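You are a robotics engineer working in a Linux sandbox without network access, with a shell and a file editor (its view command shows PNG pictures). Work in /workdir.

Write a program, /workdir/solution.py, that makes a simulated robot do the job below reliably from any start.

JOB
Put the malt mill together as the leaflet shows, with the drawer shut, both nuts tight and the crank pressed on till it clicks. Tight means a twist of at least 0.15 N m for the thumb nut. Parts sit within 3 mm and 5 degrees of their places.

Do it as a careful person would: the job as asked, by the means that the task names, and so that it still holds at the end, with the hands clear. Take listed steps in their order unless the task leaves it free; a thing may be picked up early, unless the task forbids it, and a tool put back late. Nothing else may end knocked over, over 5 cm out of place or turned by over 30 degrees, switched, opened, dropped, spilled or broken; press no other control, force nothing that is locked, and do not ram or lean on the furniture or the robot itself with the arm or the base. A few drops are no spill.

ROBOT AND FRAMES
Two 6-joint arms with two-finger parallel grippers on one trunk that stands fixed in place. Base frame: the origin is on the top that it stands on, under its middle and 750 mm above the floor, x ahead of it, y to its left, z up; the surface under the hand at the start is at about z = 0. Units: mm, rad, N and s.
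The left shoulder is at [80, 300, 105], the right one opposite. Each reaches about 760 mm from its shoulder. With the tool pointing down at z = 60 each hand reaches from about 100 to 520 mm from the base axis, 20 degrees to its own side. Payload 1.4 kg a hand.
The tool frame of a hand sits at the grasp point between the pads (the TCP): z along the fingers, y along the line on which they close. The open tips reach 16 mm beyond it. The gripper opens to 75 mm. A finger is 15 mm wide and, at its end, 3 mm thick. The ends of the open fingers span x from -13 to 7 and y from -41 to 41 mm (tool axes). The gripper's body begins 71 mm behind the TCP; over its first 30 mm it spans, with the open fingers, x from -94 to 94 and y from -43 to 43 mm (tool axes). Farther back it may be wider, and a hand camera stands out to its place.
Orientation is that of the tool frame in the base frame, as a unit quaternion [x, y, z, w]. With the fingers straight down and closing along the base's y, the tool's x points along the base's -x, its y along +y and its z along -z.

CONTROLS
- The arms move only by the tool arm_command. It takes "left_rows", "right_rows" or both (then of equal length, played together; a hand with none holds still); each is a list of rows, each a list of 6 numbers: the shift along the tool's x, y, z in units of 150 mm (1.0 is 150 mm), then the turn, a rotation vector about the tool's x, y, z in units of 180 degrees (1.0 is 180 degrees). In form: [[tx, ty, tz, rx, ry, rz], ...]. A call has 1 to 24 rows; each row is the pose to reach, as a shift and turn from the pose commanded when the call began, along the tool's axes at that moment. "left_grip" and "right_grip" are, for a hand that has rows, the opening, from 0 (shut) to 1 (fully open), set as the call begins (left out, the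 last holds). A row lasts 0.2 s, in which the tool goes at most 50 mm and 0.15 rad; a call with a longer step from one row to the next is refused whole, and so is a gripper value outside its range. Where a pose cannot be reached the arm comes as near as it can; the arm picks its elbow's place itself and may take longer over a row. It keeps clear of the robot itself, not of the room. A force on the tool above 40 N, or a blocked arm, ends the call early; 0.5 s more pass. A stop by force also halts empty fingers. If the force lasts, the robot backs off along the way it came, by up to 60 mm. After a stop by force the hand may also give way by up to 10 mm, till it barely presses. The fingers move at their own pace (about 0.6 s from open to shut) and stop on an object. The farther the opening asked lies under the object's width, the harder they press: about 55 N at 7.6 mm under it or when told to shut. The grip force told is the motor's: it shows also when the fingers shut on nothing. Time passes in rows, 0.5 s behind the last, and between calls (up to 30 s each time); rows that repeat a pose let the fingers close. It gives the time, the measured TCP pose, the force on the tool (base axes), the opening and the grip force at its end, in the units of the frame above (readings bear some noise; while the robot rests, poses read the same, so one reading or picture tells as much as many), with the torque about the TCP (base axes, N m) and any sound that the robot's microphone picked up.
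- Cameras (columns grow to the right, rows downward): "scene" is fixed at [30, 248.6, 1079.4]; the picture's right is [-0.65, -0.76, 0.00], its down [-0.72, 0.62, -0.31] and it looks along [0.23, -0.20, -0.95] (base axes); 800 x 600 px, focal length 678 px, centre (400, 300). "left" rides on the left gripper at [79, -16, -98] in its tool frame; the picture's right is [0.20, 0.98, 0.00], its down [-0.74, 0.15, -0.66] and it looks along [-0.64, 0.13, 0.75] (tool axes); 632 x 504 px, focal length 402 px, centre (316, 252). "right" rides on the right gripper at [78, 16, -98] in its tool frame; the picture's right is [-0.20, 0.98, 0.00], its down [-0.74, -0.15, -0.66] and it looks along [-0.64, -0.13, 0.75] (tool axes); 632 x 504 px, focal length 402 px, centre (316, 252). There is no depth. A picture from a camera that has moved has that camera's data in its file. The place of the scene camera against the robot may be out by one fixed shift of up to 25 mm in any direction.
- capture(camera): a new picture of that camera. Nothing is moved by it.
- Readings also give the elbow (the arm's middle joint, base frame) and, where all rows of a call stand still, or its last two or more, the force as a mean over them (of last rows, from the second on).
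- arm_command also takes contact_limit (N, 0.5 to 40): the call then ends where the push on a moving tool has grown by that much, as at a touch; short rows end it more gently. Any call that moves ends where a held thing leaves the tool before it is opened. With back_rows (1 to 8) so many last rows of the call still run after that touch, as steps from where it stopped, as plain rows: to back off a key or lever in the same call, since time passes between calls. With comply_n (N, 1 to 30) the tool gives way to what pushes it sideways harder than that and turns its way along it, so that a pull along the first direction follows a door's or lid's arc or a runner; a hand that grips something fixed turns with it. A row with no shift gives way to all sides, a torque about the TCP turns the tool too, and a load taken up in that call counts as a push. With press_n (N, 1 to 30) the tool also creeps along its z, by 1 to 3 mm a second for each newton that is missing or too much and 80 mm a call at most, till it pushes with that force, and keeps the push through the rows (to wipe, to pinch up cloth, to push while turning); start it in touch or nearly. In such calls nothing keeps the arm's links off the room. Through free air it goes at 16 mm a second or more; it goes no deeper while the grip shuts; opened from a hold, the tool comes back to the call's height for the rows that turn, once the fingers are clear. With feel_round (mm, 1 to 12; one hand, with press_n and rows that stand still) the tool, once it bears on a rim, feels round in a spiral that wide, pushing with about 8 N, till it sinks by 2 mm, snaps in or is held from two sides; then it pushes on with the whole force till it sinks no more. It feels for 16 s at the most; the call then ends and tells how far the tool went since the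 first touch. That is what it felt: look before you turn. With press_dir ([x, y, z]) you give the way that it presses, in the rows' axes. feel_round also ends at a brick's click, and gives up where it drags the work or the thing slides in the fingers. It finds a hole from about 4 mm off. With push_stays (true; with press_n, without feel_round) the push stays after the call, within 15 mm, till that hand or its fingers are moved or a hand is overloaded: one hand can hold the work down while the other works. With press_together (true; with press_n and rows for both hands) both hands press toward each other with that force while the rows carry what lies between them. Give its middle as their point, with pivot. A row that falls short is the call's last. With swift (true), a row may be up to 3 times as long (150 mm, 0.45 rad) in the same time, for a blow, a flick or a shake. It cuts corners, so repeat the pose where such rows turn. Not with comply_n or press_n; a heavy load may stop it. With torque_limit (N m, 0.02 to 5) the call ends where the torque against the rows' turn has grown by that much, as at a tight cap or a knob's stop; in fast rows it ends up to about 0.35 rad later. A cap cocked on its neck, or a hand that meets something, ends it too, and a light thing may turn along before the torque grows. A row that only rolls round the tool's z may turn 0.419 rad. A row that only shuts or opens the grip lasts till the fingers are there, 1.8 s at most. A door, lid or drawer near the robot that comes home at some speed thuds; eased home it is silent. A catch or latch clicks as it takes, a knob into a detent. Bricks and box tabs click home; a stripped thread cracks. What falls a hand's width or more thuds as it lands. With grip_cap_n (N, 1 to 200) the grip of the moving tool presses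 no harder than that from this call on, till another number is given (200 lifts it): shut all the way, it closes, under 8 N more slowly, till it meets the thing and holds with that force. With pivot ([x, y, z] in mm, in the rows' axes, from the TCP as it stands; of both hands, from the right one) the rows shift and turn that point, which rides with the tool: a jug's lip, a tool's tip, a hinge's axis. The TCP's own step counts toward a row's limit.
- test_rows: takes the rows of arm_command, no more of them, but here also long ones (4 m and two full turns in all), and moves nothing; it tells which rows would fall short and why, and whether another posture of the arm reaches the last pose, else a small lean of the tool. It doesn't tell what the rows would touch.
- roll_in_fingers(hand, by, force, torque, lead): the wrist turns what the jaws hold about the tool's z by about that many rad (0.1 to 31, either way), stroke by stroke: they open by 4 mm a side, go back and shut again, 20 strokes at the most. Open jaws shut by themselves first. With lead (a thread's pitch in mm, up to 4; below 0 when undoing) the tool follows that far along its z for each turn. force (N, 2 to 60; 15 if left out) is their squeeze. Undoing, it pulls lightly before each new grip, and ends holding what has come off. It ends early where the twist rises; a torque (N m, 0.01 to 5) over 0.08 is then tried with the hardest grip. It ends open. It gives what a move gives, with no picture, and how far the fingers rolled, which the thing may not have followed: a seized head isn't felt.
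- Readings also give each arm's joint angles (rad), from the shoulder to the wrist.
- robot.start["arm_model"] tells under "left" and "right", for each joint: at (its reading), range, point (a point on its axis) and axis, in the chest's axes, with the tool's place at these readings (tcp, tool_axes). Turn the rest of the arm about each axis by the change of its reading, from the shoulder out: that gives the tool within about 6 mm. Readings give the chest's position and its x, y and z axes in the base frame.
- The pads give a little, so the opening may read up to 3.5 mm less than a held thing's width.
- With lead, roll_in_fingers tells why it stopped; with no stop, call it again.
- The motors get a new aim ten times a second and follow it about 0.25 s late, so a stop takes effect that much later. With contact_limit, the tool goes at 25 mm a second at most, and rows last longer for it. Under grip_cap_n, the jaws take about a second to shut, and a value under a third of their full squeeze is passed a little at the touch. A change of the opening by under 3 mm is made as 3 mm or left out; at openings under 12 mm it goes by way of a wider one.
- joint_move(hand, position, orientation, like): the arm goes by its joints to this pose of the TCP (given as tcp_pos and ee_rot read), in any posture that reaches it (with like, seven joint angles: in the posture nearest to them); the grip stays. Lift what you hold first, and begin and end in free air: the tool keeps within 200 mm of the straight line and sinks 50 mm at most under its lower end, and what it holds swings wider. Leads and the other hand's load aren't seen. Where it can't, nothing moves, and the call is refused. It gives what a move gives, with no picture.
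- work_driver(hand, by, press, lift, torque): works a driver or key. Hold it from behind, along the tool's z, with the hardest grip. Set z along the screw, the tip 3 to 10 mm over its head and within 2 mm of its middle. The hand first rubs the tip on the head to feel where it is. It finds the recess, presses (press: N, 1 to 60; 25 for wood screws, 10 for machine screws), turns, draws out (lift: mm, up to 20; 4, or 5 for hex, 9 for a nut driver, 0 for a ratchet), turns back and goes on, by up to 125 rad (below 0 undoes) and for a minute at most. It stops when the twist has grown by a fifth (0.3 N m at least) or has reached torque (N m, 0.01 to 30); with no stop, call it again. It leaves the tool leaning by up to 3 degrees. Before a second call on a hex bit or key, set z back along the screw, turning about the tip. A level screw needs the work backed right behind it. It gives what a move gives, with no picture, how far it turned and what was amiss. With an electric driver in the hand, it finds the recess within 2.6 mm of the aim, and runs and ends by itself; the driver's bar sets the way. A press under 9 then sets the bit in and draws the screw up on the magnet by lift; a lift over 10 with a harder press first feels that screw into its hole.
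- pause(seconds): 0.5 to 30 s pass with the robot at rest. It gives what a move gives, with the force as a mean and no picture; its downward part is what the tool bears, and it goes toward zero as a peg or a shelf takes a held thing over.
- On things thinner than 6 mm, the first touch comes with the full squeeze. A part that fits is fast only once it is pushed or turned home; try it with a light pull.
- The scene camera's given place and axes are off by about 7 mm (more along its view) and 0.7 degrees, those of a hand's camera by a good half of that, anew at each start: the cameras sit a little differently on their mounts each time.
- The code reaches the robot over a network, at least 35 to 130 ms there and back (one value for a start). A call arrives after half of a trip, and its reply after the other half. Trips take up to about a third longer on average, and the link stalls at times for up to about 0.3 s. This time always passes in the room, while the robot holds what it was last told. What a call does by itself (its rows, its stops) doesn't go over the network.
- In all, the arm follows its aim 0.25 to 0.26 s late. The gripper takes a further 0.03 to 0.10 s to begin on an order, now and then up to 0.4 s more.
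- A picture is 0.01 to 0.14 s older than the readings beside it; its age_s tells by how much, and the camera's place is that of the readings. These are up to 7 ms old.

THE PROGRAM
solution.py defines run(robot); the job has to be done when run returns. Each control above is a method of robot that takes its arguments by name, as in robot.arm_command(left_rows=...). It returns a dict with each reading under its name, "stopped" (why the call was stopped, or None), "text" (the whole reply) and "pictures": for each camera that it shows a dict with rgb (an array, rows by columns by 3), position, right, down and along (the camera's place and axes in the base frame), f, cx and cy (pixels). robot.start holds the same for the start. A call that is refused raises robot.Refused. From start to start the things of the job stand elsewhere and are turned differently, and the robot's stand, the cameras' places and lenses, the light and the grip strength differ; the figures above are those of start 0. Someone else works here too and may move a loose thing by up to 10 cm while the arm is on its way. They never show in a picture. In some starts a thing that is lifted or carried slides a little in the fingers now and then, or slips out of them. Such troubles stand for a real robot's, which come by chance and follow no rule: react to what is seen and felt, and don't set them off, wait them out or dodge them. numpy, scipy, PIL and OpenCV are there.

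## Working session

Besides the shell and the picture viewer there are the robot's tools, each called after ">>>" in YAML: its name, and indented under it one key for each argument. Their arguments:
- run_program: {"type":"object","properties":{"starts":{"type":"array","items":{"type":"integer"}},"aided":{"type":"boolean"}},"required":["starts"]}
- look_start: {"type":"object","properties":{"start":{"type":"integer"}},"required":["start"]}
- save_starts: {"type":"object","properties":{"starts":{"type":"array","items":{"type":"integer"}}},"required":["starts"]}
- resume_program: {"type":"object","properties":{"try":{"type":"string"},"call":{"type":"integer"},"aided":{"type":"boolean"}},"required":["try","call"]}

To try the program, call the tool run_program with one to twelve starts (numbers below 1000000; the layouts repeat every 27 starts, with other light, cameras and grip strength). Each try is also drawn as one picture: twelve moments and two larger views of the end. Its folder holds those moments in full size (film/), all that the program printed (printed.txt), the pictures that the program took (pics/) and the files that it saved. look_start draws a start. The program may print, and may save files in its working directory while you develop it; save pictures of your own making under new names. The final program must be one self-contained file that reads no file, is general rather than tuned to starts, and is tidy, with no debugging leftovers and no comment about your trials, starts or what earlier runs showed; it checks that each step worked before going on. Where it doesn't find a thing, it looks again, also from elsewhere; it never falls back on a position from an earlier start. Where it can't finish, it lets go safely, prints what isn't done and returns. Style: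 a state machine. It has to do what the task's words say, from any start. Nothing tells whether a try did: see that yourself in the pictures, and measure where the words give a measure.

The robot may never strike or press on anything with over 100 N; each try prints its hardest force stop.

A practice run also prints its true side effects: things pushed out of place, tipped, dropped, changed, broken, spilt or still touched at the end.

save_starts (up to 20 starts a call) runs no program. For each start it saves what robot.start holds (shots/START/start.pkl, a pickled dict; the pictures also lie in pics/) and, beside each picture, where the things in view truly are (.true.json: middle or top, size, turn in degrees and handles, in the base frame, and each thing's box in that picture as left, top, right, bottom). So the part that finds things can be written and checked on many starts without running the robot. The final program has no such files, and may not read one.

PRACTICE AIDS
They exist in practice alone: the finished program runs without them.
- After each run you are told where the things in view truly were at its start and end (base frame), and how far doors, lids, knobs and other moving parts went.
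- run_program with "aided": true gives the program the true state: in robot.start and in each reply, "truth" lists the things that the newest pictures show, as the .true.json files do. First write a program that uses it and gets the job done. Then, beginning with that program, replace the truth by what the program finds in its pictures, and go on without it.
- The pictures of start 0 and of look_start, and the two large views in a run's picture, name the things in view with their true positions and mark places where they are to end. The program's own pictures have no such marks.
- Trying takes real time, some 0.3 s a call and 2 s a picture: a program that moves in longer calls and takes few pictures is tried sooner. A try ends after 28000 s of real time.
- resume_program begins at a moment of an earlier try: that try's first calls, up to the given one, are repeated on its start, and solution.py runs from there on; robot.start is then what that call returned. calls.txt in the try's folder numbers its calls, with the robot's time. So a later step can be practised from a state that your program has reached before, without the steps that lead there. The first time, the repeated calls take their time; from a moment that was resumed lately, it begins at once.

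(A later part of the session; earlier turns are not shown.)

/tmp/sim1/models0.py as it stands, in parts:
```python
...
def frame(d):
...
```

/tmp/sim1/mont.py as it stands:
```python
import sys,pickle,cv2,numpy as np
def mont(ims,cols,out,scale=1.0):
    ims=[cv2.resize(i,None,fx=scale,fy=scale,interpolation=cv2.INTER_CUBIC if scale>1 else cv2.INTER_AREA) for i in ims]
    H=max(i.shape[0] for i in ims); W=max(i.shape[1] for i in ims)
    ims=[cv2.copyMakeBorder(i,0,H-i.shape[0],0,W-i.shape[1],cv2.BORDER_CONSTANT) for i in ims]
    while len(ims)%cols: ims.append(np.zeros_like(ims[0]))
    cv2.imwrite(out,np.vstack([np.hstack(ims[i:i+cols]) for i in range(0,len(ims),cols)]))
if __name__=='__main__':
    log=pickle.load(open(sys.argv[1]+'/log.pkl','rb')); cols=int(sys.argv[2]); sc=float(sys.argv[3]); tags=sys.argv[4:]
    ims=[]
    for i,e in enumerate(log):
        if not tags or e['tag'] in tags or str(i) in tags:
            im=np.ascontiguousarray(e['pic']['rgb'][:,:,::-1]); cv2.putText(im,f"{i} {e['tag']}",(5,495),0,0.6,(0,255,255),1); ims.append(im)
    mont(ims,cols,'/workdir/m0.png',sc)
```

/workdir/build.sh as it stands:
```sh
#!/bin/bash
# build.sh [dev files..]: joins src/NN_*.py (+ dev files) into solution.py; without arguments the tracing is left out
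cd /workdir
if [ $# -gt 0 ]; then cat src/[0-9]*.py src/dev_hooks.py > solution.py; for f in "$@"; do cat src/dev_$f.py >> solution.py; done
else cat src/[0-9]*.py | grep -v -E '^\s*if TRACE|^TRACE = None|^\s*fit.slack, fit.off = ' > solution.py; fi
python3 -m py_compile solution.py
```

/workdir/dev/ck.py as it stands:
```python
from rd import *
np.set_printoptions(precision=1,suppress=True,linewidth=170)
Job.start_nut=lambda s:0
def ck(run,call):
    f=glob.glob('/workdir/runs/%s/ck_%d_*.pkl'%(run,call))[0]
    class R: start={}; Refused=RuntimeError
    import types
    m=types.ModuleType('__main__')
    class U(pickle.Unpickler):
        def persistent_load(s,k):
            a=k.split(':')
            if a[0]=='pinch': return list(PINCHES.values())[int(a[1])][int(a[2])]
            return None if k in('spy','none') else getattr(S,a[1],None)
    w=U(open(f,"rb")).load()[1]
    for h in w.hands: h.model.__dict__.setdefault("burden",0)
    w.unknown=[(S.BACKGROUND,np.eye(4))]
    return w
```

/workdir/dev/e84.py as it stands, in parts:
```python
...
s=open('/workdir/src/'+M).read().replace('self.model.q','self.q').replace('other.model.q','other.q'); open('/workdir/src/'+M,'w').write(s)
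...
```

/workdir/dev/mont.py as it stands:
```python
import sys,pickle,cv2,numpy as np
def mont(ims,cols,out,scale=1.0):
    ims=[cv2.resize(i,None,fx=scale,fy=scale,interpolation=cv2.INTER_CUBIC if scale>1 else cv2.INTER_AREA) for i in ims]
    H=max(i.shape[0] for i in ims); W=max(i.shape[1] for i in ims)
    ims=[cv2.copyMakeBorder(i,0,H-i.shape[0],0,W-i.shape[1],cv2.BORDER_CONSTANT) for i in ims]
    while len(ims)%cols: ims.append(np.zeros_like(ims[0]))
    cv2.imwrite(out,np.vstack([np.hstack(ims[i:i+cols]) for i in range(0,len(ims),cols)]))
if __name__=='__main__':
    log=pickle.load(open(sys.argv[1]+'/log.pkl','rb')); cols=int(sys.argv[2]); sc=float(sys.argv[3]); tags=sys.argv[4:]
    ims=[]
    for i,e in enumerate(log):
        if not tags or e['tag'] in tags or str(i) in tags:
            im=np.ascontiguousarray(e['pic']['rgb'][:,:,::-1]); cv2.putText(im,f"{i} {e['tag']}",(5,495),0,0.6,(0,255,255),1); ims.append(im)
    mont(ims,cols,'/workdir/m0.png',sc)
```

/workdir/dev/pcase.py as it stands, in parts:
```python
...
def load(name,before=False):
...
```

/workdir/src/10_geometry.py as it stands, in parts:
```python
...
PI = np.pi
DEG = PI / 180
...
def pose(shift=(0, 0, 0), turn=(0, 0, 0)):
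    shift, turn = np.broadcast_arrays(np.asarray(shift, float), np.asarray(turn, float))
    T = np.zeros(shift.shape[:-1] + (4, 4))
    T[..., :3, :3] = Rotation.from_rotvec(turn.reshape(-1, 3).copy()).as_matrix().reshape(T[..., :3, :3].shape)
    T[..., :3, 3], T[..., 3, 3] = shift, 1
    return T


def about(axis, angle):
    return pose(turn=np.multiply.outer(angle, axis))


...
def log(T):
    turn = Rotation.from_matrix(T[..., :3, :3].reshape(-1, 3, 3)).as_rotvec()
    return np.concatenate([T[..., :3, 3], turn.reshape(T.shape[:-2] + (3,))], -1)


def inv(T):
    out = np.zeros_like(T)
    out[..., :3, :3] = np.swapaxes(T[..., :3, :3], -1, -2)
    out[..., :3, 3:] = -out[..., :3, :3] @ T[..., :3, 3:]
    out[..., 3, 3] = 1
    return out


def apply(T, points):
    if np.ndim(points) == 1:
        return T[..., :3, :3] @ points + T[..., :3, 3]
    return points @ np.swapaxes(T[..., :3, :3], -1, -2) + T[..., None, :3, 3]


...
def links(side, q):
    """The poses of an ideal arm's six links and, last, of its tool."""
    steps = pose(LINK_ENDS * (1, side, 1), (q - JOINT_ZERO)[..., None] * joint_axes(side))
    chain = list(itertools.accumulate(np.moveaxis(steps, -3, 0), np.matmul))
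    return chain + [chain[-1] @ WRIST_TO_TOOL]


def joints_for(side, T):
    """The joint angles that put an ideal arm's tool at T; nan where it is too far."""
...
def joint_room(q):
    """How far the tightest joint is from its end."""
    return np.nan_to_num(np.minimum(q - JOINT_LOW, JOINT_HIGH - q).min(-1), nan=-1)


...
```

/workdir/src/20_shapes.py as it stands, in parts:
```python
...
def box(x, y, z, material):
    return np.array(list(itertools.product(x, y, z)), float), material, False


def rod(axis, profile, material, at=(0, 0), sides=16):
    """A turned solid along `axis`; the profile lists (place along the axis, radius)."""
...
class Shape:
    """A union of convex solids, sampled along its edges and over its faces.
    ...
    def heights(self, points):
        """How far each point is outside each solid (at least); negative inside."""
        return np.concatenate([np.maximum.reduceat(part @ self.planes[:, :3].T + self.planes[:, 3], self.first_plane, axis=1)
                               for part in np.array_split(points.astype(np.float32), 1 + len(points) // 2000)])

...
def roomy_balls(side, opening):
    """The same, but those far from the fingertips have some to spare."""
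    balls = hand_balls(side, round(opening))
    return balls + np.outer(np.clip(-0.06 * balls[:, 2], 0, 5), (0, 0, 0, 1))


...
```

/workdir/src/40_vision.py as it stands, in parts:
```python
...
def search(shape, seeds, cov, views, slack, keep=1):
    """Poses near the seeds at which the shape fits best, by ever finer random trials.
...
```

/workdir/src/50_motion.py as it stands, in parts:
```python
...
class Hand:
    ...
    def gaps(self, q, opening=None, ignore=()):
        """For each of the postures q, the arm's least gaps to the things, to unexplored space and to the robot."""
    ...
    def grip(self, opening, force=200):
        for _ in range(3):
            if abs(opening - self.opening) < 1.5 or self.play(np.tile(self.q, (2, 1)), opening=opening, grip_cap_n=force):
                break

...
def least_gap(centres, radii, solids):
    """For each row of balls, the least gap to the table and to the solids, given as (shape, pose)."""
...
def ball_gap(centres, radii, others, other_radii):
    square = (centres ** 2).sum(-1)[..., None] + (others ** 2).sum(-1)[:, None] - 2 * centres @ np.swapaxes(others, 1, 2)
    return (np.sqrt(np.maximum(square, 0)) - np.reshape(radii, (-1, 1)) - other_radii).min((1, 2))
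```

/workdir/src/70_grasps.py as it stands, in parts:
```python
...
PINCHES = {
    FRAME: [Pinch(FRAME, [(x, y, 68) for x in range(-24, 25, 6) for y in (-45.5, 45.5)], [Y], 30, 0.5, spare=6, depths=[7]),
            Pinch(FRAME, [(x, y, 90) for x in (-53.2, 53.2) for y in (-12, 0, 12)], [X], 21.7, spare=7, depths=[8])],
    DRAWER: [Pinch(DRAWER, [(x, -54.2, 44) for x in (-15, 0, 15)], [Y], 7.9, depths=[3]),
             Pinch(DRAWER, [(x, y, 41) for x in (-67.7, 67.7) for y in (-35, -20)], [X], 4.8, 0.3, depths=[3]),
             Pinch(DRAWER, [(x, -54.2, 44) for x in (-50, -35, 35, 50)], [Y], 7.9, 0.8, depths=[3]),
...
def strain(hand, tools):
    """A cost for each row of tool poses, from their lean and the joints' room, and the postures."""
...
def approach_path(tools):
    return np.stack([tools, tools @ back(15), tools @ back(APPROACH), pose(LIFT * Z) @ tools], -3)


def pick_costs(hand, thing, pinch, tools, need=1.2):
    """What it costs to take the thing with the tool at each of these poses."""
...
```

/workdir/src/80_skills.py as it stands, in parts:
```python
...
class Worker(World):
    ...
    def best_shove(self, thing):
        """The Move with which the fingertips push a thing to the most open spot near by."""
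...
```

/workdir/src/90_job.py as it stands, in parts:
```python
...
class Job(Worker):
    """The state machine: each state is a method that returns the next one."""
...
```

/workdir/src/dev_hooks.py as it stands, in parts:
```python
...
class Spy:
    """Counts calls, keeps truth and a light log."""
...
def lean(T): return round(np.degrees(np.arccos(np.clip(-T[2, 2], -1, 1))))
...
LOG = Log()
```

```bash
cd /workdir; sed -n 95,185p src/10_geometry.py; sed -n 128,347p src/50_motion.py
```

```text
def unit(v):
    return v / np.maximum(norm(v), 1e-9)[..., None]


def gap(A, B):
    """The distance and the angle between two poses."""
    change = log(inv(A) @ B)
    return norm(change[..., :3]), norm(change[..., 3:])


def between(A, B, shares):
    return A @ exp(np.multiply.outer(shares, log(inv(A) @ B)))


def levelled(T, axis=Z):
    """T, tipped the shortest way till its own `axis` points up."""
    up = T[:3, :3] @ axis
    tip = unit(np.cross(up, Z)) * np.arccos(np.clip(up[2], -1, 1))
    return pose(T[:3, 3], tip) @ pose(-T[:3, 3]) @ T


def spread(shift, turn):
    """A covariance of pose from standard deviations, each one number or one for every axis."""
    return np.diag(np.r_[np.ones(3) * shift, np.ones(3) * turn] ** 2)


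# ----------------------------------------------------------------------------------- kinematics

SIDES = {"left": 1, "right": -1}
JOINT_LOW = np.array([-2.583, -1.536, 0.035, -1.536, 0.035, -2.059])
JOINT_HIGH = np.array([3.019, 2.059, 3.054, 1.536, 3.107, 2.059])
JOINT_ZERO = np.array([0, 0, 0, 0, PI / 2, 0])
LINK_ENDS = np.array([(60, 300, 105), (20, 0, 0), (0, 0, 264), (-60, 0, 245), (0, 0, 74), (0, 0, 0)])
LINK_WEIGHTS = [(1, (0, 0, 132), 13.7), (2, (-50, 0, 125), 9.8), (3, (-10, 0, 50), 4.4),
                (4, (0, 0, 10), 3.9), (5, (10, 0, 70), 6.9)]
JOINT_STIFFNESS = np.array([320, 380, 340, 20, 13, 10])
WRIST_TO_TOOL = pose((44, 0, 166.3))


def joint_axes(side):
    return np.array([-side * Z, Y, Y, Y, -side * X, -side * Z])


def links(side, q):
    """The poses of an ideal arm's six links and, last, of its tool."""
    steps = pose(LINK_ENDS * (1, side, 1), (q - JOINT_ZERO)[..., None] * joint_axes(side))
    chain = list(itertools.accumulate(np.moveaxis(steps, -3, 0), np.matmul))
    return chain + [chain[-1] @ WRIST_TO_TOOL]


def joints_for(side, T):
    """The joint angles that put an ideal arm's tool at T; nan where it is too far."""
    wrist = (T @ inv(WRIST_TO_TOOL))[..., :3, 3] - LINK_ENDS[0] * (1, side, 1)
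    yaw = np.arctan2(wrist[..., 1], wrist[..., 0])
    M = about(Z, -yaw) @ T
    pitch = (np.arctan2(M[..., 0, 2], M[..., 2, 2]) + 1) % (2 * PI) - 1
    out = norm(wrist[..., :2]) - LINK_ENDS[1, 0] - LINK_ENDS[4, 2] * np.sin(pitch)
    up = wrist[..., 2] - LINK_ENDS[4, 2] * np.cos(pitch)
    upper, fore = norm(LINK_ENDS[2]), norm(LINK_ENDS[3])
    with np.errstate(invalid="ignore"):
        bend = np.arccos((out ** 2 + up ** 2 - upper ** 2 - fore ** 2) / (2 * upper * fore))
    shoulder = np.arctan2(out, up) - np.arctan2(fore * np.sin(bend), upper + fore * np.cos(bend))
    elbow = bend + np.arctan2(-LINK_ENDS[3, 0], LINK_ENDS[3, 2])
    return np.stack([-side * yaw, shoulder, elbow, pitch - shoulder - elbow,
                     PI / 2 + side * np.arcsin(np.clip(M[..., 1, 2], -1, 1)),
                     -side * np.arctan2(M[..., 1, 0], M[..., 1, 1])], -1)


def joint_room(q):
    """How far the tightest joint is from its end."""
    return np.nan_to_num(np.minimum(q - JOINT_LOW, JOINT_HIGH - q).min(-1), nan=-1)


def sprung(side, q, force, torque):
    """How far the soft joints must be aimed beyond q for the TCP to push with this force and torque (N m)."""
    chain = links(side, q)
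    return np.stack([T[..., :3, :3] @ axis * (np.cross((chain[-1] - T)[..., :3, 3], force) / 1000 + torque)
                     for T, axis in zip(chain, joint_axes(side))], -2).sum(-1) / JOINT_STIFFNESS


def gravity_torques(side, q, burden):
    """What the arm's own weight, and `burden` N at the TCP, put on each joint, in N m."""
    chain, torques = links(side, q), np.zeros(np.shape(q))
    weight, moment = burden, burden * chain[-1][..., :3, 3]
    for k, middle, newtons in reversed(LINK_WEIGHTS):
        weight, moment = weight + newtons, moment + newtons * apply(chain[k], np.array(middle))
        lever, axis = moment - weight * chain[k][..., :3, 3], chain[k][..., :3, :3] @ joint_axes(side)[k]
        torques[..., k] = (axis[..., 1] * lever[..., 0] - axis[..., 0] * lever[..., 1]) / 1000
    return torques
        """The cheapest way through a lattice of postures above and beside the straight way, if there is one."""
        cells = np.array(list(itertools.product(range(8), range(9), (0, -1, 1, -2, 2))))
        straight = np.linspace(self.q, goal, 8)
        outs = unit((links(self.side, straight)[-1][:, :3, 3] - LINK_ENDS[0] * (1, self.side, 1)) * (1, 1, 0))
        axes = np.array([[self.shifted(q, 25 * Z) - q, self.shifted(q, 45 * out) - q] for q, out in zip(straight, outs)])
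        q = straight[cells[:, 0]] + (cells[:, 1:, None] * axes[cells[:, 0]]).sum(1)
        inner = cells[:, 1:].any(1)
        q[inner] = np.clip(q[inner], JOINT_LOW + JOINT_SPARE, JOINT_HIGH - JOINT_SPARE)
        toll = tolls(q)
        costs = (stride(q[:, None], q) + 0.01) * np.add.outer(toll, toll) / 2
        costs[(np.abs(cells[:, None] - cells).max(2) != 1) | np.isinf(costs)] = 0
        tried, best = functools.cache(lambda a, b: effort(q[a], q[b]) + 0.01), (np.inf, None)
        for _ in range(40):
            hopes, before = dijkstra(costs, indices=0, return_predecessors=True)
            path = [len(cells) * 7 // 8]
            if best[0] <= 1.1 * hopes[path[0]]:
                break
            while path[0]:
                path.insert(0, before[path[0]])
            efforts = np.array([tried(*edge) for edge in itertools.pairwise(path)])
            costs[path[:-1], path[1:]] = np.where(np.isinf(efforts), 0, efforts)
            best = min(best, (efforts.sum(), list(q[path])), key=lambda option: option[0])
        return best[1]

    def any_way(self, goal, free):
        """A way found by growing two random trees towards each other."""
        start = self.q
        trees = [[(start, None)], [(goal, None)]]
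        for k in range(500):
            tree, other = trees[k % 2], trees[1 - k % 2]
            if k % 8 < 2:
                near = tree[-1]
                aim = self.shifted(near[0], 30 * Z)
            else:
                aim = start + (goal - start) * RANDOM.uniform() + (0, -0.25, -0.1, -0.1, 0, 0) + RANDOM.normal(size=6) * (0.15 + k / 500)
                near = min(tree, key=lambda node: norm(node[0] - aim))
                aim = near[0] + (aim - near[0]) * min(1, RANDOM.uniform(0.1, 0.8) / norm(aim - near[0]))
            aim = np.clip(aim, JOINT_LOW + JOINT_SPARE, JOINT_HIGH - JOINT_SPARE)
            if not free(near[0], aim):
                continue
            tree.append((aim, near))
            meet = min(other, key=lambda node: norm(node[0] - aim))
            if free(aim, meet[0]):
                halves = [[], []]
                for half, node in zip(halves, (tree[-1], meet) if k % 2 == 0 else (meet, tree[-1])):
                    while node:
                        half.append(node[0])
                        node = node[1]
                return halves[0][::-1] + halves[1]
        raise NoWay(f"the {self.name} arm finds no free way")

    # ---- moving

    def play(self, postures, springs=None, opening=None, **options):
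        """Sends the postures as rows.  Returns whether they ran without a stop.

        The soft joints trail `self.aim`: by some sag, and by `self.spring`, which has built up since it was last
        set to nought.  Each posture is aimed beyond by as much, or else by the sag and its own one of the `springs`.
        """
        aims, sag = postures + (self.spring if springs is None else springs), self.aim - self.q - self.spring
        for part in np.split(aims, range(24, len(aims), 24)):
            rows = log(inv(links(self.side, self.aim)[-1]) @ links(self.side, part + sag)[-1])
            options[self.name + "_rows"] = (rows / np.repeat([150, PI], 3)).tolist()
            if opening is not None:
                options[self.name + "_grip"] = float(np.clip(opening / FULL_OPENING, 0, 1))
            try:
                reply = self.world.robot.arm_command(**options)
            except self.world.robot.Refused as refusal:
                raise Setback(f"a move was refused: {refusal}")
            for hand in self.world.hands:
                hand.take_readings(reply)
            self.aim, self.spring, self.stopped = part[-1] + sag, part[-1] - self.q, reply["stopped"]
            halted = [hand for hand in self.world.hands if self.stopped or f"{hand.name} hand out of reach" in reply["text"]]
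            for hand in halted:      # the robot has taken its aim back to where the arm is
                hand.aim, hand.spring = hand.q, np.zeros(6)
            self.world.hear(reply)
            if self in halted:
                break
        return not self.stopped

    def follow(self, postures, pace=1.0, **options):
        """Moves through the postures, easing in and out; at pace 1 the tool goes 35 mm a row."""
        dense = np.vstack([np.linspace(a, b, int(norm(b - a) * 100) + 2) for a, b in itertools.pairwise([self.q, *postures])])
        tools = links(self.side, dense)[-1]
        far, turn = gap(tools[:-1], tools[1:])
        gone = np.r_[0, np.cumsum(np.maximum(far / 35, turn / 0.11) / pace)]
        rows = int(gone[-1] * 1.15 + 1.7)
        shares = np.arange(1, rows + 1) / rows
        marks = gone[-1] * (shares - 0.14 * np.sin(2 * PI * shares) / (2 * PI))
        return self.play(np.stack([np.interp(marks, gone, column) for column in dense.T], -1), **options)

    def exert(self, tools, force, torque=np.zeros(3)):
        """Moves through the true poses `tools`, after changing the push that it feels to this force and torque."""
        q, now = self.model.solve(tools), self.q
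        if joint_room(q).min() < -0.03:
            raise Setback(f"the {self.name} arm cannot reach along its line")
        self.spring = sprung(self.side, now, -self.force, -self.torque)
        springs = sprung(self.side, q, force, torque)
        extra = int(np.abs(springs[0] - self.spring).max() / 0.03)
        ramp = np.linspace(self.spring, springs[0], extra + 1)[1:]
        return self.play(np.vstack([np.tile(now, (extra, 1)), q]), np.vstack([ramp, springs]))

    def bear(self, force, point):
        """Adds this force, as if applied at the point, to its push."""
        q, more = self.q, sprung(self.side, self.q, force, np.cross(point - self.pose[:3, 3], force) / 1000)
        return self.play(np.tile(q, (3, 1)), self.spring + np.outer([0.5, 1, 1], more))

    def relax(self, share=1.0):
        """Takes back this share of the push that it has built up."""
        springs = np.linspace(self.spring, (1 - share) * self.spring, int(np.abs(self.spring).max() / 0.03) + 2)[1:]
        self.play(np.tile(self.q, (len(springs), 1)), springs)

    def travel(self, goal):
        """Goes through free air to the posture `goal`."""
        if joint_room(goal) < -0.01:
            raise Setback(f"the {self.name} arm cannot reach where it is to go")
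        for attempt in range(3):
            for posture in self.route(goal):      # one by one, or the lagging arm would cut the corners
                self.spring = np.zeros(6)
                if not self.load and np.abs(self.aim - self.q).max() > 2.5 * DEG:      # more than an empty arm sags
                    self.aim = self.q
                done = self.follow([posture], 0.75 if self.load else 1.0)
                if TRACE: dev_travel(self, posture)
                if not done:
                    break
            if done and np.abs(self.q - goal).max() < (5 if attempt else 3) * DEG:
                return
            if not done and "left the tool" not in self.stopped:
                break
        raise Setback(f"the {self.name} arm was held up on its way")

    def line(self, target, speed=15, **options):
        """Takes the tool straight to the true pose `target`, at `speed` mm a row."""
        far, turn = gap(self.pose, target)
        postures = self.model.solve(between(self.pose, target, np.linspace(0, 1, int(far / 5 + turn / 0.03) + 2)[1:]))
        if joint_room(postures).min() < -0.01:
            raise Setback(f"the {self.name} arm cannot reach along its line")
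        return self.follow(postures, speed / 35, **options)

    def withdraw(self, tool, distance):
        """Draws the fingers straight back from the pose `tool`; what the arm cannot do of that, it goes up instead."""
        postures = self.model.solve(tool @ back(np.linspace(0, distance, 9)[1:]))
        postures = [self.q, *postures[np.cumprod(joint_room(postures) > -0.01) > 0]]
        self.follow([*postures, self.shifted(postures[-1], distance * (9 - len(postures)) / 8 * Z)], 0.25)

    def settle(self, target, within=0.4, tries=4):
        """Corrects for the joints' lag till the tool rests at `target`."""
        for _ in range(tries):
            far, turn = gap(self.pose, target)
            if far + 40 * turn < within or not self.line(target):
                break

    def grip(self, opening, force=200):
        for _ in range(3):
            if abs(opening - self.opening) < 1.5 or self.play(np.tile(self.q, (2, 1)), opening=opening, grip_cap_n=force):
                break

    def ready(self, opening):
        """Sets the empty fingers' opening, first drawing them back from anything that they would meet."""
        for _ in range(4):
            gaps = [self.gaps(self.q[None], width)[0, 0] for width in np.linspace(self.opening, opening, 6)]
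            if min(gaps) > min(4, gaps[0] - 0.5):
                break
            self.withdraw(self.pose, 15)
        self.grip(opening)

    # ---- looking

    def snap(self):
        picture = self.world.robot.capture(camera=self.name)["pictures"][self.name]
        self.q = joints_for(self.side, told_camera(picture) @ inv(self.told_mount))
        self.model.set_joints(self.q)
        return View(self, picture["rgb"], self.q, self.opening)

    def viewpoints(self, targets, distances, flattest, count):
        """Up to `count` free postures from which the camera looks at one of the targets."""
        n = 25 * count
        down = np.arccos(RANDOM.uniform(np.cos(flattest), 1, n))
        sight = apply(about(Z, RANDOM.uniform(0, 2 * PI, n)) @ about(Y, down), -Z)
        across = unit(np.cross(sight, RANDOM.normal(size=(n, 3))))
        eye = RANDOM.choice(targets, n) - sight * RANDOM.uniform(*distances, (n, 1))
        cameras = from_axes(across, np.cross(sight, across), sight, eye) @ about(X, RANDOM.uniform(-20, -8, n) * DEG)
        q = self.model.solve(cameras @ inv(self.camera.local))
        q = q[(joint_room(q) > 0.1) & (np.abs(q[:, 4] - PI / 2) < 1.2)][:count]
        return q[(self.room(q) > np.array([12, 8, 8]) + FREE).all(1)] if len(q) else q

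    def shows(self, q, points, solids):
        """For each posture and point, whether the camera would see the point."""
        cameras = self.model.tool(q) @ self.camera.local
        free = self.lens.free_of([(gripper(round(self.opening)), inv(self.camera.local))])
        shown = self.lens.read(free, self.lens.pixels(apply(inv(cameras), points)))
        for row, eye in zip(shown, cameras[:, :3, 3]):
            for shape, T in solids:
                near = np.nonzero(row & (norm(np.cross(unit(points - eye), apply(T, shape.middle) - eye)) < shape.radius))[0]
                if len(near):
                    row[near] = ~shape.hides(apply(inv(T), eye), apply(inv(T), points[near]))
        return shown


def stride(a, b):
    """How far apart two postures are."""
    return norm((b - a) * JOINT_STEPS)


def least_gap(centres, radii, solids):
    """For each row of balls, the least gap to the table and to the solids, given as (shape, pose)."""
    room = np.minimum((centres[..., 2] - radii).min(-1), FAR)
    low, high = centres.min(1) - radii.max(), centres.max(1) + radii.max()
    for shape, T in solids:
        corners = apply(T, shape.corners)
        rows = np.nonzero(((low < corners.max(0) + FAR) & (high > corners.min(0) - FAR)).all(1))[0]
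        local = apply(inv(T), centres[rows])
        beyond = np.maximum(shape.low - local, local - shape.high).max(-1) - radii
        row, ball = np.nonzero(beyond < room[rows, None])
        if len(row):
            np.minimum.at(room, rows[row], shape.heights(local[row, ball]).min(1) - radii[ball])
    return room


def ball_gap(centres, radii, others, other_radii):
```

```bash
cd /workdir/dev; export OMP_NUM_THREADS=1 OPENBLAS_NUM_THREADS=1; cat > t_dead.py <<'EOF'
from cs import *
w=ck('062_start136',805)
n=w.nuts[0]; print(n.pose[:3,3], n.pose[2,:3], w.frame.pose[:3,3])
for h in w.hands:
    for p in S.PINCHES[S.NUT]:
        tools=n.pose@p.tools
        c,q=S.strain(h,S.approach_path(tools))
        ok=np.isfinite(c)
        print(h.name,len(tools),'strain ok',ok.sum(),end=' ')
        if ok.any():
            g=h.gaps(q[ok][:,:3].reshape(-1,6),p.wide,[n,h.other]).reshape(-1,3,3).min(1)
            k=np.argmax(g[:,::2].min(1)); print('best gaps',g[k],'lean',S.lean(tools[ok][k]),q[ok][k,0]/DEG, 'things>1.2',(g[:,0]>1.2).sum(),'robot>1.2',(g[:,2]>1.2).sum(), 'max robot',g[:,2].max())
        else: print()
# map
T0=n.pose.copy()
for x in range(200,-61,-20):
    row=''
    for y in range(-560,561,20):
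        T=T0.copy(); T[:2,3]=x,y; ch='.'
        if S.least_gap(T[None,None,:3,3]+20*Z*0+1000*Z,np.array([10.]),[(S.FIXTURES,pose(1000*Z)),(S.FRAME,pose(1000*Z)@w.frame.pose)])[0]<0: ch='#'
        else:
            ok=[any(np.isfinite(S.pick_costs(h,n,p,T@p.tools[::3])).any() for p in S.PINCHES[S.NUT][:2]) for h in w.hands]
            ch='B' if all(ok) else 'L' if ok[0] else 'R' if ok[1] else '.'
        row+=ch
    print('%4d'%x,row,flush=True)
EOF
timeout 550 python3 t_dead.py
```

```text
[ 122.8 -207.6    5. ] [ 0.1 -0.   1. ] [228.8   9.9   0.3]
left 2304 strain ok 256 best gaps [ -3.6  -3.6 -10.2] lean 50 [ 71.3  48.7  65.3  54.6  40.9 -80.2] things>1.2 1 robot>1.2 0 max robot -10.202545166015625
left 1152 strain ok 127 best gaps [-5.5 -5.5 -9. ] lean 50 [ 71.2  48.9  65.5  54.4  40.9 -80.4] things>1.2 0 robot>1.2 0 max robot -9.030845642089844
left 96 strain ok 4 best gaps [-62.4 -62.4  -4.5] lean 88 [ 62.6  63.4  93.  -62.7  14.1  82.3] things>1.2 0 robot>1.2 0 max robot -3.191741943359375
right 2304 strain ok 605 best gaps [ 1.3  1.3 -3.1] lean 4 [ 52.8 -28.4 149.3  55.7  95.2  40.8] things>1.2 26 robot>1.2 0 max robot -3.1205902099609375
right 1152 strain ok 301 best gaps [-0.1 -0.1 -3.2] lean 4 [ 52.8 -28.3 149.6  55.3  95.2  40.8] things>1.2 0 robot>1.2 0 max robot -3.16766357421875
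right 96 strain ok 27 best gaps [-59.1 -59.1 -44.2] lean 87 [-14.2  49.4 139.1  75.5  42.3 -89.7] things>1.2 0 robot>1.2 0 max robot -27.582442626953124
 200 RRRRRRRR.............RB...#######.................LLLLLLL
 180 RRRRRRRRR.....RRRRRBBBBB..#######..BBLLLL......LLLLLLLLLL
 160 RRRRRRRRR.......RRBBBBBR..########.BLLLL.......LLLLLLLLLL
 140 RRRRRRRRR........RRBBBBL...####...BBBLL.........LLLLLLLLL
 120 RRRRRR..............RBBL.........RBLL..............LLLLLL
 100 RRRRRR..###########.RBBL.........RLL..###########..LLLLLL
  80 RRRRRR..###########.RBLL.........RBL..###########..LLLLLL
  60 RRRRRR..###########.RBL....###....BL..###########..LLLLLL
  40 RRRRRR..###########.RBL...#####...BL..###########..LLLLLL
  20 RRRRRRR.###########.RLL..#######..BL..###########..LLLLLL
   0 RRRRRRRRR........RRBBB...#######..BB..............LLLLLLL
 -20 RRRRRRRRRR....R..RRBBBL..#######..BBBLLL........LLLLLLLLL
 -40 RRRRRRRRRRR..RRRRRRBBBB...#####..RBBLLLLL.......LLLLLLLLL
 -60 RRRRRRRRRRR..RRRRRRBBBBR...###...BBBLLLLL.......LLLLLLLLL
```

```bash
cd /workdir; sed -n 214,262p src/20_shapes.py; cat > src/dev_sc.py <<'EOF'

def run(robot):
    w = Job(Spy(robot)); h = w.hands[1]; sys.stdout = LOG
    h.grip(37)
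    out = []; rng = np.random.default_rng(1); T0 = links(-1, h.aim)[-1]; t0 = time.time()
    while len(out) < 900 and time.time() - t0 < 420:
        kind = len(out) % 3
        leanv = rng.uniform(0, 50 if kind else 35) * DEG
        R = about(Z, rng.uniform(0, 2 * PI)) @ about(Y, PI + leanv) @ about(Z, rng.uniform(0, 2 * PI))
        if kind == 0:      # at the foot, low
            a = rng.uniform(-100, 100) * DEG; d = np.array([np.cos(a), np.sin(a), 0]); p = np.array([60, -300, rng.uniform(5, 25)]) + d * 60
            ps = p + np.outer(np.linspace(130, 0, 21), d)
        elif kind == 1:    # at the own upper arm
            a = rng.uniform(-60, 80) * DEG; d = np.array([np.cos(a), np.sin(a), 0]); p = np.array([60, -300, rng.uniform(10, 200)]) + d * 60
            ps = p + np.outer(np.linspace(160, 0, 21), d)
        else:              # at the trunk
            a = rng.uniform(-100, 30) * DEG; d = np.array([np.cos(a), np.sin(a), 0]); p = np.array([0, 0, rng.uniform(5, 200)]) + d * 50
            ps = p + np.outer(np.linspace(140, 0, 21), d)
        tools = pose(ps) @ R
        q = joints_for(-1, tools); n = int(np.cumprod(joint_room(q) > 0.02).sum())
        if n < 8: continue
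        way = links(-1, np.linspace(h.q, q[0], 4)[1:3])[-1]
        rows = log(inv(T0) @ np.concatenate([way, tools[:n]]))
        try: r = w.robot.test_rows(right_rows=(rows / np.repeat([150, PI], 3)).tolist())
        except robot.Refused as e: print('refused', str(e)[:100]); continue
        out.append((kind, q[:n], r['text']))
        if len(out) < 8: print(r['text'][:900])
    pickle.dump(out, open('sweeps.pkl', 'wb')); print('The', len(out))
EOF
./build.sh sc
```

```text
FIXTURES = Shape([rod("z", [(0, 55), (900, 55)], ROBOT)]
                 + mirrored([rod("z", [(0, 45), (130, 45)], ROBOT, (60, 300)), box((20, 100), (195, 405), (0, 22), ROBOT)], Y),
                 step=50)

# A finger's sections in the tool's axes: z, back x, front x, inner and outer y beyond half the opening.
FINGER = np.array([(16, -5, 6, 0.1, 2.7), (2, -17.2, 6.3, 0, 4.9), (-10, -28, 6.3, 0.75, 7), (-28, -44, 6.3, 1.8, 14.1),
                   (-45, -61.5, 6.2, 3, 21.6), (-56, -94, 6.3, 3.6, 25.7), (-72, -94, 6.5, 5, 25.2)])
FULL_OPENING = 75


def finger_solids(opening, sections=FINGER):
    return mirrored([hull([(x, opening / 2 + y, row[0]) for row in pair for x in row[1:3] for y in row[3:]], ROBOT)
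                     for pair in itertools.pairwise(sections)], Y)


def gripper_solids(opening):
    return finger_solids(opening) + [box((-94, 13), (-70, 70), (-90, -62), ROBOT)]


OPEN_FINGERS = Shape(finger_solids(FULL_OPENING, FINGER[:5]))


@functools.cache
def gripper(opening):
    return Shape(gripper_solids(opening), step=20)


@functools.cache
def hand_balls(side, opening):
    """The gripper and its camera as balls (x, y, z, radius) in the tool's axes; the fingers come first."""
    balls = []
    for z in (16, 12, 8, 3, -3, -10, -18, -27, -36, -45, -56, -68):
        back, front, inner, outer = (np.interp(-z, -FINGER[:, 0], FINGER[:, k]) for k in range(1, 5))
        for x in np.linspace(back, front, int((front - back) / (5 if z > 0 else 12)) + 2):
            balls += [(x, s * (opening / 2 + y), z, 0) for s in (-1, 1) for y in (inner, outer)]
    balls += [(x, y, -84, 15) for x in (-82, -56, -30, -4) for y in (-39, -13, 13, 39)]
    balls += [(x, -16 * side, -110, r) for x, r in ((10, 12), (30, 12), (50, 12), (80, 22))]
    return np.array(balls + [(-44, 0, z, 33) for z in (-115, -140, -165)] + [(-78, 0, -105, 22)])


def roomy_balls(side, opening):
    """The same, but those far from the fingertips have some to spare."""
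    balls = hand_balls(side, round(opening))
    return balls + np.outer(np.clip(-0.06 * balls[:, 2], 0, 5), (0, 0, 0, 1))


# The rest of an arm as (link, point on it, radius).
ARM_BALLS = ([(1, (0, 0, z), 42) for z in (60, 110, 160, 210, 264)] + [(2, (-60, 0, z), 38) for z in (45, 95, 145, 195, 245)]
             + [(3, (x, 0, 70), 36) for x in (-35, 0, 35)])
```

>>> run_program:
  starts: [0]
  aided: true

```text
start 0: the program ran to its end; ended at 109 s after 901 calls; force stops 0; side effects: none; picture: runs/063_start0/film.png
truly, at the start (base frame, mm): malt mill frame middle [344.0, 25.0, 77.0], turned 21.0 degrees; short roller middle [265.0, -267.0, 30.0], turned -90.0 degrees; drive roller middle [288.0, -332.0, 30.0], turned -90.0 degrees; bearing cap middle [440.0, -200.0, 28.0], turned -90.0 degrees; bearing cap middle [440.0, -255.0, 28.0], turned -90.0 degrees; mill hopper middle [404.0, 217.0, 80.0], turned -94.0 degrees; hopper lid middle [450.0, 407.0, 36.0], turned -103.0 degrees; grist drawer middle [244.0, 274.0, 36.0], turned -94.0 degrees; thumb nut middle [395.0, -145.0, 9.0], turned 5.0 degrees; thumb nut middle [333.0, -191.0, 16.0], turned -26.0 degrees; mill crank middle [442.0, -344.0, 19.0], turned 0.0 degrees; roller board middle [350.0, -275.0, 20.0], turned -90.0 degrees; hopper board middle [329.0, 298.0, 9.0], turned -94.0 degrees; malt mill leaflet middle [639.0, 73.0, 133.0], turned -94.0 degrees
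truly, at the end (base frame, mm): malt mill frame middle [344.0, 25.0, 77.0], turned 21.0 degrees; short roller middle [265.0, -267.0, 30.0], turned -90.0 degrees; drive roller middle [288.0, -332.0, 30.0], turned -90.0 degrees; bearing cap middle [440.0, -200.0, 28.0], turned -90.0 degrees; bearing cap middle [440.0, -255.0, 28.0], turned -90.0 degrees; mill hopper middle [404.0, 217.0, 80.0], turned -94.0 degrees; hopper lid middle [450.0, 407.0, 36.0], turned -103.0 degrees; grist drawer middle [244.0, 274.0, 36.0], turned -94.0 degrees; thumb nut middle [395.0, -145.0, 9.0], turned 5.0 degrees; thumb nut middle [333.0, -191.0, 16.0], turned -26.0 degrees; mill crank middle [442.0, -344.0, 19.0], turned 0.0 degrees; roller board middle [350.0, -275.0, 20.0], turned -90.0 degrees; hopper board middle [329.0, 298.0, 9.0], turned -94.0 degrees; malt mill leaflet middle [639.0, 73.0, 133.0], turned -94.0 degrees
The
```

```bash
cd /workdir; ./build.sh 0; head -c 3500 runs/063_start0/log.txt
```

```text
right hand would fall short: row 3, 4, 5, 6, 7, 8, 9, 10, 11, 12, 13, 14, 15, 16, 17, 18, 19, 20, 21, 22, 23 (row 3: the arm would meet the robot's body; short by 15.0 mm and 0.07 rad; no clear posture reaches the last pose from here)
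right hand would fall short: row 18, 19, 20, 21, 22, 23 (row 18: the arm would meet the robot's body; short by 3.0 mm and 0.0 rad; no clear posture reaches the last pose from here)
every row is in reach
right hand would fall short: row 8, 9, 10, 11, 12, 13, 14, 15, 16, 17, 18, 19, 20, 21, 22, 23 (row 8: the arm would meet the robot's body; short by 6.0 mm and 0.0 rad; no clear posture reaches the last pose from here)
right hand would fall short: row 19, 20, 21, 22, 23 (row 19: the arm would meet the robot's body; short by 4.0 mm and 0.0 rad; no clear posture reaches the last pose from here)
right hand would fall short: row 18, 19, 20, 21, 22, 23 (row 18: the arm would meet the robot's body; short by 7.0 mm and 0.0 rad; no clear posture reaches the last pose from here)
right hand would fall short: row 15, 16, 17, 18, 19, 20, 21, 22, 23 (row 15: the arm would meet the robot's body; short by 6.0 mm and 0.0 rad; no clear posture reaches the last pose from here)
The 900
```

```bash
cd /workdir/dev; export OMP_NUM_THREADS=1 OPENBLAS_NUM_THREADS=1; cat > t_sw.py <<'EOF'
from cs import *
import re
out=pickle.load(open('/workdir/runs/063_start0/sweeps.pkl','rb'))
post=S.Shape([S.rod("z",[(0,55),(900,55)],S.ROBOT)],step=50); sh=S.Shape([S.rod("z",[(0,45),(130,45)],S.ROBOT,(60,-300))],step=50); plate=S.Shape([S.box((20,100),(-405,-195),(0,22),S.ROBOT)],step=50)
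hb=S.roomy_balls(-1,37)
def gaps(q):
    ch=S.links(-1,q); c=apply(ch[-1],hb[:,:3]); r=hb[:,3]
    g=[(s.heights(c.reshape(-1,3)).min(1).reshape(c.shape[:2])-r).min(1) for s in (post,sh,plate)]
    arm=np.stack([apply(ch[l],np.array(p)) for l,p,_ in S.ARM_BALLS],-2); ar=np.array([x[2]+5 for x in S.ARM_BALLS])
    big=r>8
    g.append(S.ball_gap(c[:,big],r[big],arm[:,:5],ar[:5]))
    g.append(S.ball_gap(c[:,~big],r[~big],arm[:,:5],ar[:5]))
    return np.stack(g,-1)
OK=[];BAD=[];QB=[];QO=[];why=collections.Counter() if False else {}
for kind,q,t in out:
    m=re.search(r'\(row (\d+): ([^;]*); short by ([\d.]+)',t)
    n=len(q) if not m else int(m[1])-3
    if m: why[m[2]]=why.get(m[2],0)+1
    if n<1: continue
    OK.append(gaps(q[:n])); QO.append(q[:n])
    if m and 'body' in m[2]: BAD.append(gaps(q[n:n+1])[0]); QB.append(q[n])
OK=np.vstack(OK);BAD=np.array(BAD);QB=np.array(QB);QO=np.vstack(QO); print(why,len(OK),len(BAD))
names='post shoulder plate upper upper_fingers'.split()
for k,nm in enumerate(names):
    print(nm,'least gap among allowed',np.percentile(OK[:,k],[0,.5,2,5]))
# refused: gaps
mine=np.minimum(BAD[:,:3].min(1)-16,BAD[:,3])
print('refused though model free >1.2:',(mine>1.2).sum(),' >8',(mine>8).sum(), '>18',(mine>18).sum())
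for i in np.argsort(-mine)[:40]: print(BAD[i],QB[i]/DEG,S.links(-1,QB[i])[-1][:3,3])
pickle.dump((QO,QB),open('sweepq.pkl','wb'))
EOF
python3 t_sw.py
```

```text
{"the arm would meet the robot's body": 709, 'joint 6 at its end (1 is at the shoulder)': 34, 'joint 4 at its end (1 is at the shoulder)': 3} 9973 625
post least gap among allowed [-84.7 -65.8 -53.8 -39.1]
shoulder least gap among allowed [-11.4  -0.3   7.1  13.9]
plate least gap among allowed [-10.8  -0.4   7.4  15.3]
upper least gap among allowed [-20.8 -12.3  -2.2   7.9]
upper_fingers least gap among allowed [ 6.5 21.9 33.7 44.8]
refused though model free >1.2: 8  >8 3 >18 0
[265.   29.   27.6  29.8  39.8] [-55.7 -23.9 138.   70.4 101.   39.2] [ 117.1 -391.6   61.9]
[79.8 41.1 24.8 66.3 88.4] [  67.4  -23.9  150.8   49.9   99.  -106.7] [ 188.  -168.5   16.7]
[87.5 24.3 27.7 22.2 26.2] [ 67.7 -19.8 135.2  77.7  97.2  56.4] [  83.1 -202.7   70.7]
[307.1  22.6  27.9  51.5  74. ] [-48.6 -30.7 153.4  54.2  86.  104.9] [ 198.4 -375.2   14.2]
[107.   42.2  27.    5.7  59.3] [ 52.5   4.7 127.2  78.6  84.1   8.8] [ 105.2 -201.9   65.5]
[96.  37.5 20.9 60.6 82.3] [ 60.6 -28.1 151.6  53.3  92.1 -94. ] [ 176.8 -194.4   14.6]
[104.2  36.7  20.4  55.   94.9] [  53.1  -37.6  157.4   44.2   86.5 -107.6] [ 194.  -174.7   14.8]
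[255.6  17.8  23.2   5.7  29.6] [-64.8 -18.5 139.1  73.8  85.2  21.1] [ 120.4 -358.4   61.7]
[243.8  14.9  20.4  19.7  31. ] [-10.8 -15.3 143.3  69.8  77.  -58.2] [ 142.7 -314.9   30.5]
[138.3  14.7  39.4   9.6  17.2] [ 11.   -5.7 138.5  82.8  64.6  94.7] [ 134.9 -172.4   76.3]
[41.3 42.9 14.3 55.8 76.3] [  72.9  -25.4  149.6   57.5   55.4 -102.7] [  46.3 -143.1   20.2]
[ 47.   28.3  13.7  53.7 100.5] [103.3 -45.5 159.3  40.8 108.2  67.7] [  33.7 -131.5   17.8]
[159.2  13.6  21.8  43.4  65.5] [ 36.3 -32.1 154.4  57.9  90.4 -97.3] [ 186.2 -263.     8.4]
[45.8 46.2 13.5 57.6 73.4] [ 84.8 -21.8 144.5  55.1  96.4  53.7] [  56.3 -155.5   24.1]
[164.1  13.3  42.7   8.5  17.7] [ 44.5  -2.1 139.1  83.8 118.2 -88.6] [ 206.6 -320.4   80.1]
[148.7  16.9  13.3  44.5  77.9] [ 21.1 -46.  159.5  47.3 116.1  52.1] [ 197.8 -291.9   11.3]
[38.3 33.8 13.2 53.4 96.5] [ 79.6 -39.5 157.7  44.8 110.4  92.1] [ 107.2 -136.2   11.8]
[61.6 46.1 13.  70.7 91.9] [ 65.4 -22.4 150.8  46.5  87.1  62.8] [  79.3 -143.7    5.2]
[141.2  13.   24.8  15.2  20.1] [ 32.9 -11.6 135.3  85.9  70.7 -90.3] [ 122.3 -243.6   63.9]
[64.8 43.5 13.  68.5 89. ] [ 65.  -26.3 151.5  45.7  83.4  52.2] [  73.8 -143.1   12.8]
[294.4  28.3  12.9  63.   83.8] [-64.4 -29.6 153.7  45.9 117.4  44.4] [  74.2 -443.8    9.1]
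[289.4  12.8  16.5  40.2  69.7] [-51.5 -45.8 157.3  55.8  92.4  88.7] [ 171.7 -381.1   18.9]
[217.8  12.8  35.   21.   37.1] [ -4.5 -15.8 145.8  70.3  84.2 103.9] [ 167.  -249.1   23.3]
[292.1  12.7  47.4  -1.3  83.6] [ -7.4   2.5 140.6  55.7 107.9 -20.2] [ 164.6 -379.7    6.8]
[205.6  12.6  41.1  32.9 117.7] [ 21.4 -11.8 143.9  42.9 116.   13.2] [ 237.  -299.3   12.8]
[13.1 39.2 12.5 40.2 74.1] [ 95.  -19.4 144.4  54.6  91.6 -48. ] [  85.  -157.7   23.1]
[60.6 40.5 12.4 58.3 78.2] [ 64.9 -21.6 149.2  52.3  78.7  62. ] [  52.8 -149.2   19. ]
[24.  43.1 12.3 31.6 35. ] [ 94.7  -5.4 132.7  78.9 115.6  62.4] [  88.3 -195.8   60.2]
[100.5  12.3  20.4  23.6  39.9] [  63.6  -18.6  146.5   69.5   95.1 -101.4] [ 157.6 -232.8   24.3]
[222.2  12.1  32.   19.8  31.5] [-30.2 -26.2 143.3  69.6  94.3  57.3] [ 156.1 -327.6   45.6]
[ 88.2  12.1  36.6  28.4 109.1] [ 48.2 -12.3 143.   44.6  64.1 -27.3] [ 131.6 -138.1   13.6]
[186.   12.   21.   10.2  23. ] [ 12.8 -14.3 143.4  76.8  99.9 113.8] [ 147.1 -268.8   24.9]
[279.7  11.9  52.1   8.2 113.9] [-31.2  -5.3 138.3  51.2 102.1   2.9] [ 174.7 -407.9   11.3]
[268.4  11.7  51.4  30.4 113.7] [ -4.7 -21.4 145.4  41.4  76.7 -25.1] [ 243.4 -294.8   21.2]
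[301.7  11.6  17.6  30.1  49.9] [-56.9 -29.2 149.9  63.6  95.4 110. ] [ 151.8 -394.2   18. ]
[130.5  11.6  26.5  12.1  18.2] [ 47.7 -19.3 140.1  75.2  97.3 -41.4] [ 148.9 -276.5   63.3]
[314.4  37.4  11.4  45.1  79.4] [-94.5 -29.8 150.3  49.3  82.6  35.3] [  95.7 -440.    23.3]
[237.8  11.4  27.   11.   17.6] [-30.5 -19.2 139.1  78.2 108.   66.8] [ 124.9 -353.3   56.9]
[308.9  39.9  11.3  54.4  71.3] [-64.2 -22.3 147.1  54.4 115.7  52.3] [  80.7 -436.4   19.6]
[301.5  11.2  24.5  -1.8  68.8] [-55.3   3.9 136.   65.   61.9 -37.1] [ 168.4 -360.3   22.9]
```

```bash
cd /workdir/dev; export OMP_NUM_THREADS=1 OPENBLAS_NUM_THREADS=1; grep -n "SIGHTS" ../src/[0-4]*.py | cut -c1-200; cat ../src/75_floor.py | sed -n 1,40p; cat > t_dead2.py <<'EOF'
from cs import *
import time
w=ck('062_start136',805)
n=w.nuts[0]; T0=n.pose.copy()
for x,y in [(122,-208),(122,-240),(135,-240),(135,-270),(135,-300),(150,-300),(165,-300),(180,-300),(150,-340),(135,-400),(110,-430),(150,-260),(165,-260),(160,-360)]:
    T=T0.copy(); T[:2,3]=x,y; n.local=T; t=time.time()
    ok=[any(np.isfinite(S.pick_costs(h,n,p,T@p.tools)).any() for p in S.PINCHES[S.NUT][:2]) for h in w.hands]
    h=w.hands[1]; p=S.PINCHES[S.NUT][0]; c,q=S.strain(h,S.approach_path(T@p.tools)); o=np.isfinite(c)
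    g=h.gaps(q[o][:,:3].reshape(-1,6),p.wide,[n,h.other]).reshape(-1,3,3).min(1) if o.any() else np.zeros((1,3)); g=g[g[:,0]>1]
    m=w.best_shove(n)
    print(x,y,ok,'strain ok',o.sum(),'best robot gap',g[:,2].max(initial=-99).round(1),'shove',m.hand and (m.hand.name,round(m.cost,1),m.home[:2,3]),round(time.time()-t,1),flush=True)
EOF
timeout 550 python3 t_dead2.py
```

```text
../src/20_shapes.py:6:SIGHTS = apply(about(Z, np.arange(300) * PI * (3 - 5 ** 0.5)) @ about(Y, np.arccos(np.linspace(-0.997, 0.997, 300))), Z)
../src/20_shapes.py:129:        """For each of the SIGHTS, a few of the edge samples and face spots that are seen from there."""
../src/20_shapes.py:131:        for sight in SIGHTS:
../src/20_shapes.py:142:        nearest = (sights @ SIGHTS.T).argmax(1)


# ---------------------------------------------------------------------------------------- floor

class Floor:
    """A map of how much room there is round each point of the table; `over_boards`, their plates do not count."""
    CORNER, CELL = np.array([-100, -700]), 2

    def __init__(self, solids, over_boards=False):
        free = np.ones((700, 450), np.uint8)
        for shape, T in solids + [(FIXTURES, np.eye(4))]:
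            for points, material in zip(shape.pieces, shape.materials):
                if not (over_boards and material == BOARD):
                    cv2.fillConvexPoly(free, cv2.convexHull(self.cells(apply(T, points))), 0)
        self.distances = self.CELL * cv2.distanceTransform(free, cv2.DIST_L2, 5).T

    def cells(self, points):
        return np.rint((points[..., :2] - self.CORNER) / self.CELL).astype(np.int32)

    def room(self, points):
        return self.distances[*np.moveaxis(np.clip(self.cells(points), 0, np.array(self.distances.shape) - 1), -1, 0)]

    def room_round(self, poses, xs, ys):
        """The room round a rectangle that is given in the axes of each of the poses."""
        grid = np.meshgrid(*(np.linspace(a, b, int((b - a) / 14) + 2) for a, b in (xs, ys)), 0)
        return functools.reduce(np.minimum, (self.room(apply(poses, point)) for point in np.stack(grid, -1).reshape(-1, 3)))


class Slides:
    """The `stands` to which the frame can be slid from `start`, with the room round each and the cost of the way there."""
    STEP, TURNS = 10, 36
    ARM = 100         # the lever at which the frame's foot rubs on the table

    def __init__(self, solids, start):
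        xs, ys = (np.arange((low - at) // self.STEP - 1, (high - at) // self.STEP + 3) * self.STEP
                  for at, low, high in zip(start[:2, 3], np.minimum((130, -250), start[:2, 3]), np.maximum((440, 250), start[:2, 3])))
        x, y, turn = np.meshgrid(xs, ys, np.arange(self.TURNS) * 2 * PI / self.TURNS, indexing="ij")
        self.start, self.changes = start, np.stack([x, y, turn], -1).reshape(-1, 3)
        self.stands = self.moved(self.changes)
        self.floor = Floor(solids)
122 -208 [False, False] strain ok 603 best robot gap -3.5 shove None 6.2
122 -240 [False, False] strain ok 576 best robot gap -4.6 shove None 3.8
135 -240 [False, False] strain ok 606 best robot gap 0.8 shove ('right', np.float64(7.5), array([ 135., -280.])) 4.8
135 -270 [False, False] strain ok 590 best robot gap -15.6 shove ('right', np.float64(8.4), array([ 135., -330.])) 4.7
135 -300 [False, False] strain ok 582 best robot gap -24.4 shove ('right', np.float64(8.5), array([ 135., -340.])) 4.4
150 -300 [False, False] strain ok 602 best robot gap -13.7 shove ('right', np.float64(6.1), array([ 150., -340.])) 5.0
165 -300 [False, False] strain ok 607 best robot gap -2.9 shove ('right', np.float64(5.9), array([ 149.7, -337. ])) 4.7
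180 -300 [False, False] strain ok 605 best robot gap -3.2 shove ('right', np.float64(6.0), array([ 153.2, -364.7])) 3.8
150 -340 [False, False] strain ok 598 best robot gap -21.9 shove ('right', np.float64(6.2), array([ 150., -300.])) 5.3
135 -400 [False, False] strain ok 563 best robot gap 1.2 shove ('right', np.float64(5.6), array([ 135., -480.])) 4.6
110 -430 [False, False] strain ok 536 best robot gap -7.3 shove ('right', np.float64(5.8), array([ 160., -430.])) 4.5
150 -260 [False, False] strain ok 599 best robot gap -1.4 shove ('right', np.float64(6.0), array([ 150., -300.])) 4.9
165 -260 [False, True] strain ok 602 best robot gap 12.4 shove ('right', np.float64(6.0), array([ 149.7, -223. ])) 4.5
160 -360 [False, False] strain ok 597 best robot gap -10.3 shove ('right', np.float64(4.7), array([ 160., -460.])) 4.7
```

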